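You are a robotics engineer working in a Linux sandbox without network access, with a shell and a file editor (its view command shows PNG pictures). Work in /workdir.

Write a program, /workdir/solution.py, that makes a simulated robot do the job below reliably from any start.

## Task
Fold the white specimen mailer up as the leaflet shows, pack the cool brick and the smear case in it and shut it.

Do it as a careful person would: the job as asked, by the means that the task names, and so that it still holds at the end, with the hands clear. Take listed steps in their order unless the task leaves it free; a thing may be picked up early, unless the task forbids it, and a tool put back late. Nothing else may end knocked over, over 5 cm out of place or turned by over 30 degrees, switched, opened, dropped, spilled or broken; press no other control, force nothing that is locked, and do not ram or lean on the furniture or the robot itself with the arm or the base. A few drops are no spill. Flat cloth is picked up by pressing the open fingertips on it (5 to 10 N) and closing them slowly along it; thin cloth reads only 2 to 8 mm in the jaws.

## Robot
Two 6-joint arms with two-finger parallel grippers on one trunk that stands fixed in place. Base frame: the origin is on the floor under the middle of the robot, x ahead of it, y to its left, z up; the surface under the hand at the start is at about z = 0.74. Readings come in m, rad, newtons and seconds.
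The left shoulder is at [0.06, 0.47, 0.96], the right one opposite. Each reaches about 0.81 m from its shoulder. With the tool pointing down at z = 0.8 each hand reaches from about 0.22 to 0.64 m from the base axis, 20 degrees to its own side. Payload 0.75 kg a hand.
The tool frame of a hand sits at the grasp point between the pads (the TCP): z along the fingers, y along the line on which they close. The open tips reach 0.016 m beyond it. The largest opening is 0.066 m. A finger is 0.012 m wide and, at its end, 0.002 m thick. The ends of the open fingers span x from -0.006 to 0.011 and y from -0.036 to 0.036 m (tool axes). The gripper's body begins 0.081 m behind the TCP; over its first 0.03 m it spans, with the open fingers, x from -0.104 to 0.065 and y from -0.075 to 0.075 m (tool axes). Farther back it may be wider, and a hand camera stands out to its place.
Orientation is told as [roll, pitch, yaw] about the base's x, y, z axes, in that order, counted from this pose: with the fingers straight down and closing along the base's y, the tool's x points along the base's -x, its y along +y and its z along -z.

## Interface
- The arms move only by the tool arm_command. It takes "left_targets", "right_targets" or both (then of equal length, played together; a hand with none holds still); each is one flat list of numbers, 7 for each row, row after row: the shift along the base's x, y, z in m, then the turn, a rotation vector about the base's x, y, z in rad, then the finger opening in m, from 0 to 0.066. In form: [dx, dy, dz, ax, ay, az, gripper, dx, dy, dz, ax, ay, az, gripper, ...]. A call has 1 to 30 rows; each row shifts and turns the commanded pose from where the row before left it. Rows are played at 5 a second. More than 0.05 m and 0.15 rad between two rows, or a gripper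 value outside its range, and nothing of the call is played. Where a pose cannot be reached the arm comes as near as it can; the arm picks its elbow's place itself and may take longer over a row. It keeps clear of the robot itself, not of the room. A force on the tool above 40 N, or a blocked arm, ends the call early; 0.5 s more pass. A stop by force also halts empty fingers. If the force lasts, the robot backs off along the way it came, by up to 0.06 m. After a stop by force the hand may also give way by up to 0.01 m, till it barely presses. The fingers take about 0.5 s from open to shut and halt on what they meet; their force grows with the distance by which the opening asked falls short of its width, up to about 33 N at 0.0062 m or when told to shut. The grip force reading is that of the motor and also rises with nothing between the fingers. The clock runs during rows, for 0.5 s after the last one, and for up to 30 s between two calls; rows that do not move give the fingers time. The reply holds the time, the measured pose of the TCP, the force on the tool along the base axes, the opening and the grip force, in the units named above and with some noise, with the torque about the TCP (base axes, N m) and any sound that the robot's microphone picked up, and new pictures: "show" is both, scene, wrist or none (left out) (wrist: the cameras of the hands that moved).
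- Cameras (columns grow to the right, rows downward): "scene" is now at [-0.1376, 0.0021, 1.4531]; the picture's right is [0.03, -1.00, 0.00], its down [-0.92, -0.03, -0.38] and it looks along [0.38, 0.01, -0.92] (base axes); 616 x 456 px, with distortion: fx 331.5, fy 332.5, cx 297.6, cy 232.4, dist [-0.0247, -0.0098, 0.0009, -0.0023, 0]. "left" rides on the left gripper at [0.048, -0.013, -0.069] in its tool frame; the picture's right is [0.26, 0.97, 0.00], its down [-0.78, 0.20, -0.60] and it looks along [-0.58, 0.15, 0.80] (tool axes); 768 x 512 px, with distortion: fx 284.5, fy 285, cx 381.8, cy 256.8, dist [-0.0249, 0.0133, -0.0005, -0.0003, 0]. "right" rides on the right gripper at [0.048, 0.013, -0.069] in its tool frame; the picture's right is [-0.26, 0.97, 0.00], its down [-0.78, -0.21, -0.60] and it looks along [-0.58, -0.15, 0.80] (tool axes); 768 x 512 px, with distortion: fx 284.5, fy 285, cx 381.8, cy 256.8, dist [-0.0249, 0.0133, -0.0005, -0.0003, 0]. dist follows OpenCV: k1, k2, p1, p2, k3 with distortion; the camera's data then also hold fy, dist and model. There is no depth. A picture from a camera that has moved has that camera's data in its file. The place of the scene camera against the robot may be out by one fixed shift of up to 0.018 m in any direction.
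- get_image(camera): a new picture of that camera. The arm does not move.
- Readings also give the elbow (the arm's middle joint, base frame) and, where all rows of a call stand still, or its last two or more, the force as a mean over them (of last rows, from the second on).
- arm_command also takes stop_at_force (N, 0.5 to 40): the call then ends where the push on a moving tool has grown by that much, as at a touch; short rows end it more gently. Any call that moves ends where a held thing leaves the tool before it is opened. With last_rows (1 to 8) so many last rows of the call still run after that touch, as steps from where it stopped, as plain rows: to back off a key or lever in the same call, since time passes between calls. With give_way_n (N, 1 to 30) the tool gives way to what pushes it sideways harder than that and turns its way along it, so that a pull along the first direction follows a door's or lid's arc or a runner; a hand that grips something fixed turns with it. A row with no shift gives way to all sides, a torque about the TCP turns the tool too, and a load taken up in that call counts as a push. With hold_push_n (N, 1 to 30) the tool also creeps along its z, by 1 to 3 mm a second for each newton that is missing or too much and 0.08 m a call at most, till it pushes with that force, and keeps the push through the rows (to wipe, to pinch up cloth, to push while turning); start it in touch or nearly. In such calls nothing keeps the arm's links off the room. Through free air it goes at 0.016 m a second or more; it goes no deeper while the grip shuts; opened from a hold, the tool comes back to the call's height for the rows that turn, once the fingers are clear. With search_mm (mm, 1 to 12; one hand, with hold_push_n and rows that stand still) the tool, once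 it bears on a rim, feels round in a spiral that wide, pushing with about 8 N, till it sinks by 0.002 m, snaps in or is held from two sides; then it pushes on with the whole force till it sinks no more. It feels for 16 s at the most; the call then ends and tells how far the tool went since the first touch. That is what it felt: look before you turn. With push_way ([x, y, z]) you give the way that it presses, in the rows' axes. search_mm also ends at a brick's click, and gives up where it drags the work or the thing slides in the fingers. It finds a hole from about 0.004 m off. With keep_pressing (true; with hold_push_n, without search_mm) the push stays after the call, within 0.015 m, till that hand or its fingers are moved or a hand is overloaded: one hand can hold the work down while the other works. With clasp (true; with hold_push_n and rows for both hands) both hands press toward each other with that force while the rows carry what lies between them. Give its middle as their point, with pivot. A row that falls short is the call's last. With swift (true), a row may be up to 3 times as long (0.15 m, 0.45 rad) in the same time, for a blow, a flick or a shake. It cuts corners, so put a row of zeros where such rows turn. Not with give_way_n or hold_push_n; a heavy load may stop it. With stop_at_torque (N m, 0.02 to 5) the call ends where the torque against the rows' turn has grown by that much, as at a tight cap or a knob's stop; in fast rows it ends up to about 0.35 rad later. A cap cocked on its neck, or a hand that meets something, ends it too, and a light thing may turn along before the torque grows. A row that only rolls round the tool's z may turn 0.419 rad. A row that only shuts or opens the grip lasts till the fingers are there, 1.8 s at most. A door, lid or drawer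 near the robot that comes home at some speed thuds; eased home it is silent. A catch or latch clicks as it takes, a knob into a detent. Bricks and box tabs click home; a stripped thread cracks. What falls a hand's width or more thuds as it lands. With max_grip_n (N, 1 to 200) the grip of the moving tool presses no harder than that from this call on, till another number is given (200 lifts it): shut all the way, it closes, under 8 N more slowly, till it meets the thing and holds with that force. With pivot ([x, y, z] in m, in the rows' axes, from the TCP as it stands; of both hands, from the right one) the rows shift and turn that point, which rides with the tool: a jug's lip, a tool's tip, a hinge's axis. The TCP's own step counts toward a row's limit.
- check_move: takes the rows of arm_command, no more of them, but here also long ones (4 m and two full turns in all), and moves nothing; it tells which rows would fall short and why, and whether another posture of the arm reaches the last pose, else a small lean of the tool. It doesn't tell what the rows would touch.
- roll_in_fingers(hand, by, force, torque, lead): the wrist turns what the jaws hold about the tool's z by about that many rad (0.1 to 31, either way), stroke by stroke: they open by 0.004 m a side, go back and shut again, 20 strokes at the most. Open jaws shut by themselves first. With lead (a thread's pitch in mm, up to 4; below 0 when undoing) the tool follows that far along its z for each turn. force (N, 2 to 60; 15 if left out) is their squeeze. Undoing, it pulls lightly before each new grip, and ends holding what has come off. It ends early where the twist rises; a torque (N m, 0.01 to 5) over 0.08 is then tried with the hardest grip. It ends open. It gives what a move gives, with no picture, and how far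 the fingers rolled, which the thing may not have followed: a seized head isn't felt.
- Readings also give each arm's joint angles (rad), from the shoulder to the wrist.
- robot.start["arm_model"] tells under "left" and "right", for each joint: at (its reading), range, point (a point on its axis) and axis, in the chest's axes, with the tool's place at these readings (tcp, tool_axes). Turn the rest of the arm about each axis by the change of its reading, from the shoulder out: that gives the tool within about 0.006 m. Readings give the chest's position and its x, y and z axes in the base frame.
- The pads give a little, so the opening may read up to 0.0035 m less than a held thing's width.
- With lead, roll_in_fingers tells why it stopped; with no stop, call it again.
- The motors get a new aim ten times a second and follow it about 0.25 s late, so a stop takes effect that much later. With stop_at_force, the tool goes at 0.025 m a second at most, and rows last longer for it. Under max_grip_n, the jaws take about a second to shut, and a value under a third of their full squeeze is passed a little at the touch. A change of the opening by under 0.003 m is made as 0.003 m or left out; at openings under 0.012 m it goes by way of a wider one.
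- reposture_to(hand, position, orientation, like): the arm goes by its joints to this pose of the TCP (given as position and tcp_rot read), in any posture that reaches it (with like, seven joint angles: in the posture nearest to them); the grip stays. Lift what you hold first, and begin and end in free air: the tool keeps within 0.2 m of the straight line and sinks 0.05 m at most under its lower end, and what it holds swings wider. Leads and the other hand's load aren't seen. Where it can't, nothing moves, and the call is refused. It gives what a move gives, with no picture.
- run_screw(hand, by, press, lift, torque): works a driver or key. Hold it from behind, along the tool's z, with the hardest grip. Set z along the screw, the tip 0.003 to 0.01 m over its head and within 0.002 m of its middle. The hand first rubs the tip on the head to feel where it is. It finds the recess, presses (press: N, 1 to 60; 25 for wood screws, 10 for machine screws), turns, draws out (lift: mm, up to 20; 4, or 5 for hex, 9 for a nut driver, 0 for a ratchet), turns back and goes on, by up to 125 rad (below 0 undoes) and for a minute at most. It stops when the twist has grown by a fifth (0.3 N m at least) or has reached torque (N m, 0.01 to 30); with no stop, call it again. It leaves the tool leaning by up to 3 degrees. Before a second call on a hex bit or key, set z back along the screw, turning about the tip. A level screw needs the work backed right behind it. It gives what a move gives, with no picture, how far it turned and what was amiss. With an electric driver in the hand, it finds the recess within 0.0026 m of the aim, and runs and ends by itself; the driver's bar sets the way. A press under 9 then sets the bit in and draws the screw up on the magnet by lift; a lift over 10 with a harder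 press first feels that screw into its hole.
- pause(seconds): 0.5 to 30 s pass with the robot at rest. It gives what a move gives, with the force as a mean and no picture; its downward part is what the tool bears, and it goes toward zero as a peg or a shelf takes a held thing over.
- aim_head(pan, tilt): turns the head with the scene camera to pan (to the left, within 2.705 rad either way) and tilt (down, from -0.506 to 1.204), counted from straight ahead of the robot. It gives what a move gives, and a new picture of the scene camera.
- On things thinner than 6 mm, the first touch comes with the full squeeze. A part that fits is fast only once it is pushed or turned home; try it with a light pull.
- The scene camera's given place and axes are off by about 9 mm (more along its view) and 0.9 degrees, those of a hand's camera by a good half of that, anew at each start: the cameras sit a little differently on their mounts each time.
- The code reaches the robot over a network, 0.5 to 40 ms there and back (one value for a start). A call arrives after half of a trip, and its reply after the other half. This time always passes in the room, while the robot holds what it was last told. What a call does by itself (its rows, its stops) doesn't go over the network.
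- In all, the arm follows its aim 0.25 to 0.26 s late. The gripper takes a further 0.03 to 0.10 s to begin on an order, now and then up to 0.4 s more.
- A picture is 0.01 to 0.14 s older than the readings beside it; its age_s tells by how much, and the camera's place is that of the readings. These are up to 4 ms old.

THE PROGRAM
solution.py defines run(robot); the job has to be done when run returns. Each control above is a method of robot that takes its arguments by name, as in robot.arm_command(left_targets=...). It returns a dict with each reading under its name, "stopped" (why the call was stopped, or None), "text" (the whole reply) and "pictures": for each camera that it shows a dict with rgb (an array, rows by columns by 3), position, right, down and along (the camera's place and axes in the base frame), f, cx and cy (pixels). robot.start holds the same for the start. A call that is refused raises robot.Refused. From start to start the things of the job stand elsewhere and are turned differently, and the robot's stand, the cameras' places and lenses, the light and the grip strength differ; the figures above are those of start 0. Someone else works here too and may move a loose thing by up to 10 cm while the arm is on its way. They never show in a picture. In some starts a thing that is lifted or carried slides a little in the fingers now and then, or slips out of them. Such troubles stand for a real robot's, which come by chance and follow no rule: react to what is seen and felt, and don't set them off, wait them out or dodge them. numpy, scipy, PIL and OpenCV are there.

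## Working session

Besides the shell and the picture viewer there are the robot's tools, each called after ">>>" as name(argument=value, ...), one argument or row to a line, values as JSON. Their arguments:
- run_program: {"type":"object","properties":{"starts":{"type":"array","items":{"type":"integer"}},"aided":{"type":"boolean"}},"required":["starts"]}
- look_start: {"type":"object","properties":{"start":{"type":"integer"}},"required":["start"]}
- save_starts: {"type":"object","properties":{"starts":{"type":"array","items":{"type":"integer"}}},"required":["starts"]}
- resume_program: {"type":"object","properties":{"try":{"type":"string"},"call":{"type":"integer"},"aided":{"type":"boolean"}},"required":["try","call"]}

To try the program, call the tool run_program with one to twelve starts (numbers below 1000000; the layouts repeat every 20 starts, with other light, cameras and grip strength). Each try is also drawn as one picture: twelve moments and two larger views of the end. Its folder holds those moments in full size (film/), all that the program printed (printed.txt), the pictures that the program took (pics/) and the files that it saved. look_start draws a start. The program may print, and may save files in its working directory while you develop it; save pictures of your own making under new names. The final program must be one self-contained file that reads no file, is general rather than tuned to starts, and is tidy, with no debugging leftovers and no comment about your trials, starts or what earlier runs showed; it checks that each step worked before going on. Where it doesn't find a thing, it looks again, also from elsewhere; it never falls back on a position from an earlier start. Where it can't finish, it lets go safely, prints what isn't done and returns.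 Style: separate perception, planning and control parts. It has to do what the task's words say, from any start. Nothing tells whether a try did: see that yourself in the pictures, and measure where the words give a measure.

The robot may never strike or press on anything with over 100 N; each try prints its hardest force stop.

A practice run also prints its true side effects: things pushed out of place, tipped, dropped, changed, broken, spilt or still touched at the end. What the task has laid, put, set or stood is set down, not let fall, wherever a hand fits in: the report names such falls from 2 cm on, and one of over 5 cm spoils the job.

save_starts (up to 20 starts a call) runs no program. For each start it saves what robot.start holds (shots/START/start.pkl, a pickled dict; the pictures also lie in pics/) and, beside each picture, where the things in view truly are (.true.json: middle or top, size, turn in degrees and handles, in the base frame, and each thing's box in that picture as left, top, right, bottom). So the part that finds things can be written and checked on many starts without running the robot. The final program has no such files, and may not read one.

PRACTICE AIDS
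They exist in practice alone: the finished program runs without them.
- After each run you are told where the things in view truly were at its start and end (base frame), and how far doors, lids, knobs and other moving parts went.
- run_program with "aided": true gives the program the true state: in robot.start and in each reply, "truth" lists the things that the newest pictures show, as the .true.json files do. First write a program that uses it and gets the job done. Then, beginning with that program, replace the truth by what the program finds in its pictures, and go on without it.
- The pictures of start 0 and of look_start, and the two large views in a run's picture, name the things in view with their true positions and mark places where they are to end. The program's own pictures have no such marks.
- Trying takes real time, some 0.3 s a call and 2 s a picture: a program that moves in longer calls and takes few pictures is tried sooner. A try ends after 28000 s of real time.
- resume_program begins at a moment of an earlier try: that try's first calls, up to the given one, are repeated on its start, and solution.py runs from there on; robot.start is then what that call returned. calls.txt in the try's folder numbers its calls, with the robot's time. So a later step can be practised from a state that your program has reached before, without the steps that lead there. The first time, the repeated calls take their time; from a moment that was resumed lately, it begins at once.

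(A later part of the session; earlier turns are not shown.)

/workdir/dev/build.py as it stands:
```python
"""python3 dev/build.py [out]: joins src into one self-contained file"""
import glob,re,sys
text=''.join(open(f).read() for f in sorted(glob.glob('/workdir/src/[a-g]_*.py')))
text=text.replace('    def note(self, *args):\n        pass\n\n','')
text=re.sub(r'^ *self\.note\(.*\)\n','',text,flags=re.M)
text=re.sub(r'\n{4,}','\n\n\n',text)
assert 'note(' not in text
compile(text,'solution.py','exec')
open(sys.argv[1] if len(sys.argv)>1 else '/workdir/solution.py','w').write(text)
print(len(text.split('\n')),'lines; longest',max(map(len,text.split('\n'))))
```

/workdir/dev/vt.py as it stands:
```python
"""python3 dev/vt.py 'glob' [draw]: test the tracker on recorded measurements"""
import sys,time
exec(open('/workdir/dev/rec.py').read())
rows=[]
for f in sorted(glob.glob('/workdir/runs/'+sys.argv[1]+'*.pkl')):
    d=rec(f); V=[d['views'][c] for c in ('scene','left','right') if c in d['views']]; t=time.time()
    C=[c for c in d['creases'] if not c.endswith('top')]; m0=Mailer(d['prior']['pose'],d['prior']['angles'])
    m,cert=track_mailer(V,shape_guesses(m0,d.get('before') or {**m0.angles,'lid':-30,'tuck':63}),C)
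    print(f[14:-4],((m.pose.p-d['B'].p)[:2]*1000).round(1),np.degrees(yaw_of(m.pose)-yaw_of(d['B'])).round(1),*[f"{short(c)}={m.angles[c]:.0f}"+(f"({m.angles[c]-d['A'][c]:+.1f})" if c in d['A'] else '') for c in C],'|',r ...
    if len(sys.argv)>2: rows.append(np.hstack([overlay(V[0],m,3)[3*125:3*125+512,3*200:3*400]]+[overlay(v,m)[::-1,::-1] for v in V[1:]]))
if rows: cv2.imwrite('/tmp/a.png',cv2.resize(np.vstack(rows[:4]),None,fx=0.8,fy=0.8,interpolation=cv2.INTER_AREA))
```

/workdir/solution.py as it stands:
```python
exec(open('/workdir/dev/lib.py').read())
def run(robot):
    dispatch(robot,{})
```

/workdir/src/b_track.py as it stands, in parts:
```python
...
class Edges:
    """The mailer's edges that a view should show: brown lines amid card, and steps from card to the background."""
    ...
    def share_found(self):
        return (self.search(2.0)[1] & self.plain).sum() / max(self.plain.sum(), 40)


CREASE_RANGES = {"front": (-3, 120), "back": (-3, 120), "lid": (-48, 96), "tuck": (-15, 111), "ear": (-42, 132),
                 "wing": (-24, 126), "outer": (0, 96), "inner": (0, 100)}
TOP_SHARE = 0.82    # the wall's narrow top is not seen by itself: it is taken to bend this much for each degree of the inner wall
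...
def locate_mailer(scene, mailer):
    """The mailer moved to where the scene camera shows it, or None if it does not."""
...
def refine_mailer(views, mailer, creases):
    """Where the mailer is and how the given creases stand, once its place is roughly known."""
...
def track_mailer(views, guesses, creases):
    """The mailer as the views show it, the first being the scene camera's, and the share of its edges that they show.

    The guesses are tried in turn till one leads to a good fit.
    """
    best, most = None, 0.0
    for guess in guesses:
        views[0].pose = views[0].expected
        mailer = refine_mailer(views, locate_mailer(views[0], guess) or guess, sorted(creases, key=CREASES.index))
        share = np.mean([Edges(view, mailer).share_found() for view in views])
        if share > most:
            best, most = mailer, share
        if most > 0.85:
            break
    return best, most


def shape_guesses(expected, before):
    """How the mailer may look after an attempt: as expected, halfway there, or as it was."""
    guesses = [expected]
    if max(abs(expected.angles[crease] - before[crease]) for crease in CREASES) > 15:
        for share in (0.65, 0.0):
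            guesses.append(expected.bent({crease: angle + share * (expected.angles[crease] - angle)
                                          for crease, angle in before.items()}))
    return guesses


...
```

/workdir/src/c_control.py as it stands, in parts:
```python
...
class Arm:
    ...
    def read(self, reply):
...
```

View /tmp/a1.png

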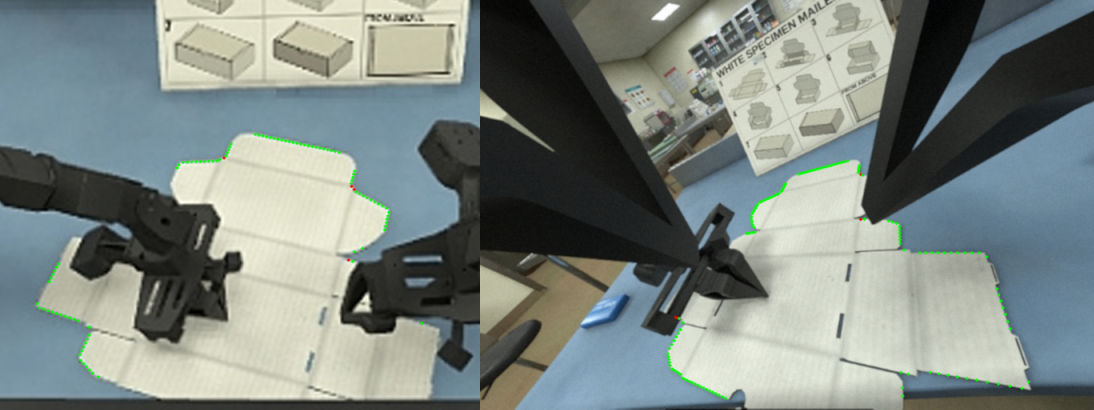

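```bash
cd /workdir && cat dev/ed.py && python3 - <<'E'
exec(open('dev/ed.py').read())
s=open('src/b_track.py').read()
old=s[s.index("    The guesses are tried in turn till one leads to a good fit."):s.index("def shape_guesses")]
new='''    The guesses are tried in turn till one leads to a good fit: where the scene camera finds each, then where each was.
    """
    best, most = None, 0.0
    for search, enough in ((True, 0.85), (False, 0.72)):
        for guess in guesses:
            if most > enough:
                break
            views[0].pose = views[0].expected
            start = (search and locate_mailer(views[0], guess)) or guess
            mailer = refine_mailer(views, start, sorted(creases, key=CREASES.index))
            share = np.mean([Edges(view, mailer).share_found() for view in views])
            if share > most:
                best, most = mailer, share
    return best, most


'''
s=s.replace(old,new).replace("for crease in CREASES) > 15:","for crease in CREASES) > 5:")
open('src/b_track.py','w').write(s)
E
python3 dev/vt.py '087_start2/m_1[012]'; python3 dev/vt.py '087_start11/m_11'; python3 dev/vt.py '086_start8/m_730' draw
```

```text
def sub(path,old,new):
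    p='/workdir/src/'+path if path[0]!='/' else path; s=open(p).read(); assert s.count(old)==1,(path,s.count(old),old[:70]); open(p,'w').write(s.replace(old,new))
def between(path,start,end,new):
    """replace from `start` up to (not including) `end`; end None = end of file"""
    p='/workdir/src/'+path if path[0]!='/' else path; s=open(p).read(); assert s.count(start)==1,(path,s.count(start),start); a=s.index(start); b=len(s) if end is None else s.index(end,a+1); open(p,'w').write(s[:a]+new+s[b:])
087_start2/m_101 [-6.3 -0.7] -0.2 back=0(-0.2) lid=-1 | 0.91 0.96 0.79 0.98 3.0s
087_start2/m_107 [-6.  -0.6] -0.3 back=1(+0.3) lid=-1(-0.2) | 0.96 0.97 0.96 1.4s
087_start2/m_118 [-6.1 -0.8] -0.2 back=4(+0.1) lid=-1(-0.3) | 0.93 0.96 0.91 4.3s
087_start2/m_123 [-6.3 -0.6] -0.3 back=3(-0.8) lid=0 | 0.89 0.95 0.75 0.95 2.7s
087_start2/m_129 [-6.3 -0.9] -0.2 back=4(+0.2) lid=-1(-0.2) | 0.94 0.96 0.92 1.4s
087_start11/m_112 [ 5.8 -0.2] -0.7 back=0(+0.1) lid=-0(-0.4) | 0.87 0.96 0.77 3.3s
087_start11/m_117 [5.8 0.2] -0.7 back=-0(-0.2) lid=0 | 0.84 0.96 0.74 0.82 8.6s
086_start8/m_730 [-2.3  3.6] 0.2 LW=124(+31.9) lid=-22 | 0.87 0.94 0.82 0.84 2.0s
```

View /tmp/a.png

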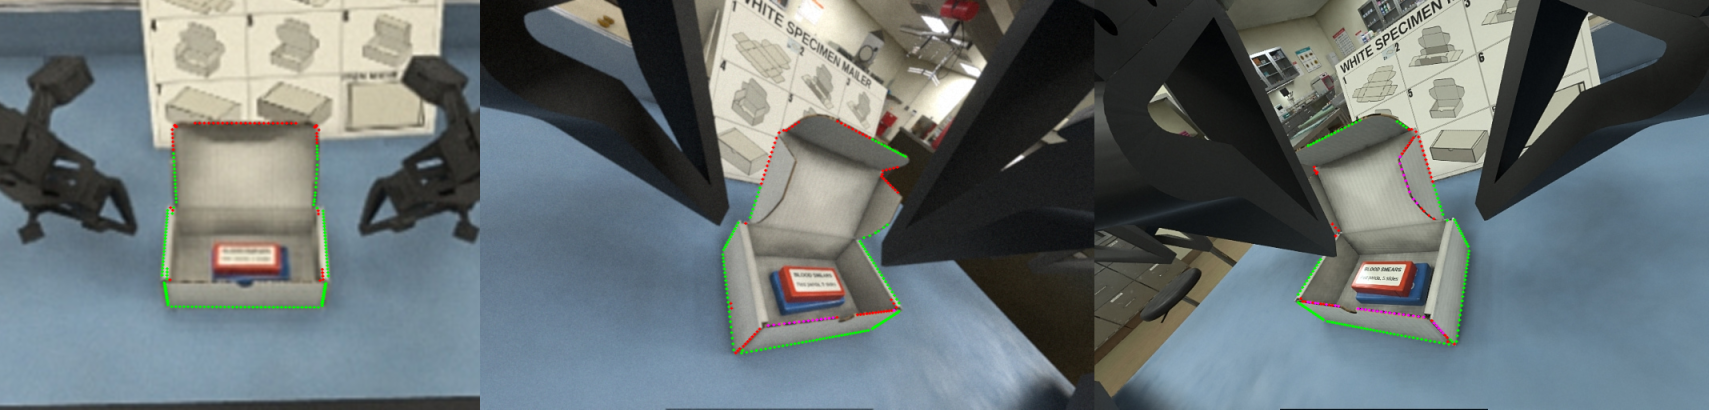

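```bash
cd /workdir && sed -i 's/"wing": (-24, 126)/"wing": (-24, 102)/' src/b_track.py && python3 dev/vt.py '086_start8/m_730'; python3 dev/vt.py '087_start14/m_5[146]' draw
```

```text
086_start8/m_730 [-2.4  3.6] 0.2 LW=92(-0.3) lid=-22 | 0.85 0.94 0.76 0.86 2.1s
087_start14/m_514 [2.6 0.3] 0.1 lid=-34 RW=92(-1.4) | 0.85 0.82 0.89 0.83 7.3s
087_start14/m_541 [3.1 1. ] 0.3 lid=-34 LW=91(-0.8) | 0.84 0.79 0.87 0.84 7.7s
087_start14/m_565 [2.6 0.6] 0.2 front=88(-0.7) back=92(+0.9) lid=84(-7.1) tuck=89(+0.6) | 0.88 0.87 0.9 0.89 4.6s
```

View /tmp/a.png

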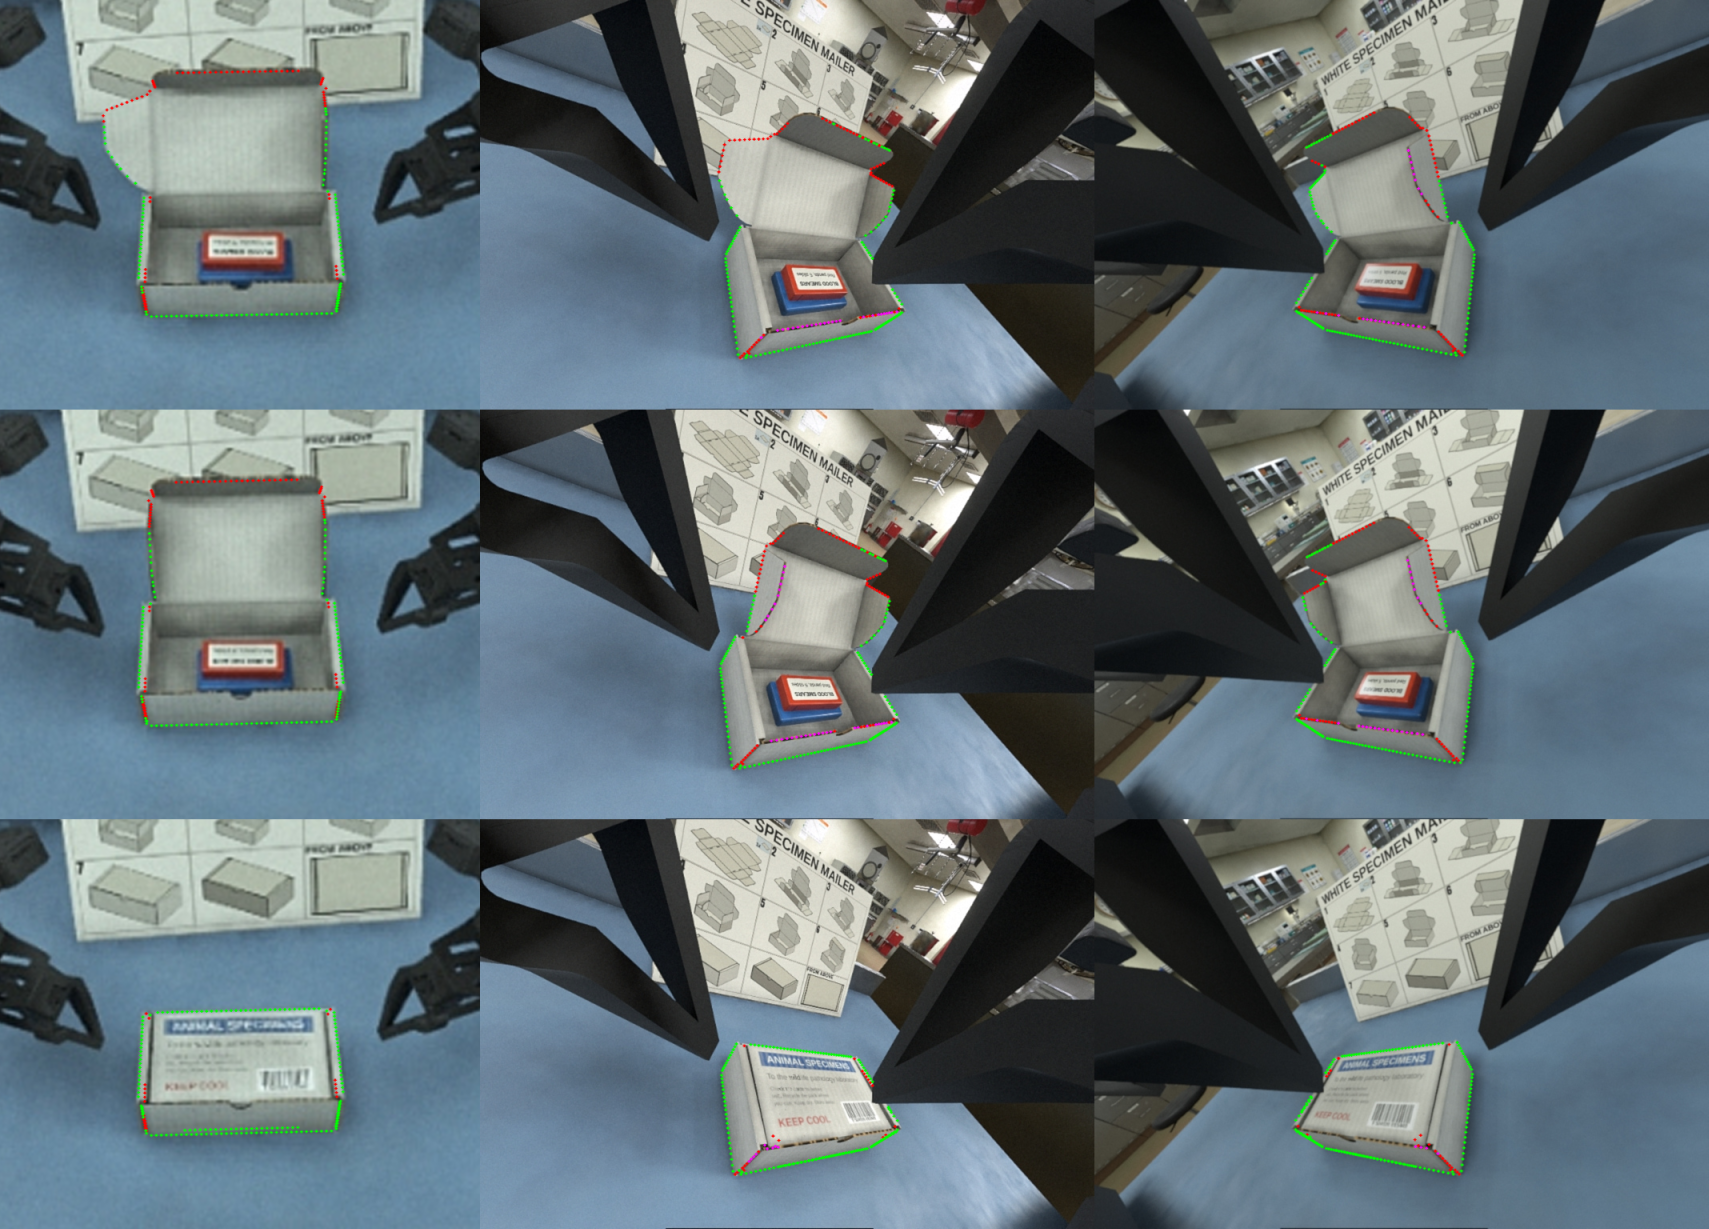

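```bash
cd /workdir && python3 dev/dry.py 2>&1 | grep -E "hand|platform|leaflet|table|margin|pitch|reach |dry|Error|line|UNF|DONE"; cp solution.py dev/stub.py; cp -r src snaps/s077; python3 dev/build.py; sed -n 1,60p solution.py
```

```text
  ! hold:204 land:181 left platform 5
  ! land:184 press:178 left platform 4
  ! crease_front:164 lift_off:228 left platform 4
  ! <lambda>:82 shut_lid:534 left platform -2
DONE
dry ok 380 calls 12.2 s
2373 lines; longest 130
"""Folds the specimen mailer, packs the cool brick and the smear case, and shuts the lid."""
import re
from contextlib import suppress
from functools import cached_property, lru_cache
from itertools import product

import cv2
import numpy as np
from scipy.optimize import least_squares
from scipy.spatial import ConvexHull
from scipy.spatial.transform import Rotation

# ======================================================================================
# Geometry: frames, the arms, the hands and the mailer
# ======================================================================================

MM = 0.001
HANDS = ("left", "right")
SIDE = {"left": 1, "right": -1}
OTHER = {"left": "right", "right": "left"}
TABLE_Z = 0.74
PLATFORM_FRONT, PLATFORM_TOP = 0.201, 0.848                            # the robot's own deck, with a margin
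LEAFLET_FOOT, LEAFLET_LEAN, LEAFLET_TOP = 0.60, np.radians(29), 1.02   # the hands stay on this side of the leaflet
OPEN = 0.066
TIP = np.array([3.5 * MM, 0, 16.5 * MM])
TIP_EDGES, TIP_THICKNESS = (-2 * MM, 9 * MM), 1.5 * MM


class Setback(Exception):
    """An attempt went wrong in a way that another attempt may mend."""


class Unfinished(Exception):
    """A step of the job could not be done."""


def mm(*values):
    return np.array(values, float) * MM


def rot_x(a):
    c, s = np.cos(a), np.sin(a)
    return np.array([[1.0, 0, 0], [0, c, -s], [0, s, c]])


def rot_y(a):
    c, s = np.cos(a), np.sin(a)
    return np.array([[c, 0, s], [0, 1.0, 0], [-s, 0, c]])


def rot_z(a):
    c, s = np.cos(a), np.sin(a)
    return np.array([[c, -s, 0], [s, c, 0], [0, 0, 1.0]])


def rot_vec(v):
    return cv2.Rodrigues(np.asarray(v, float))[0]


def vec_rot(matrix):
```

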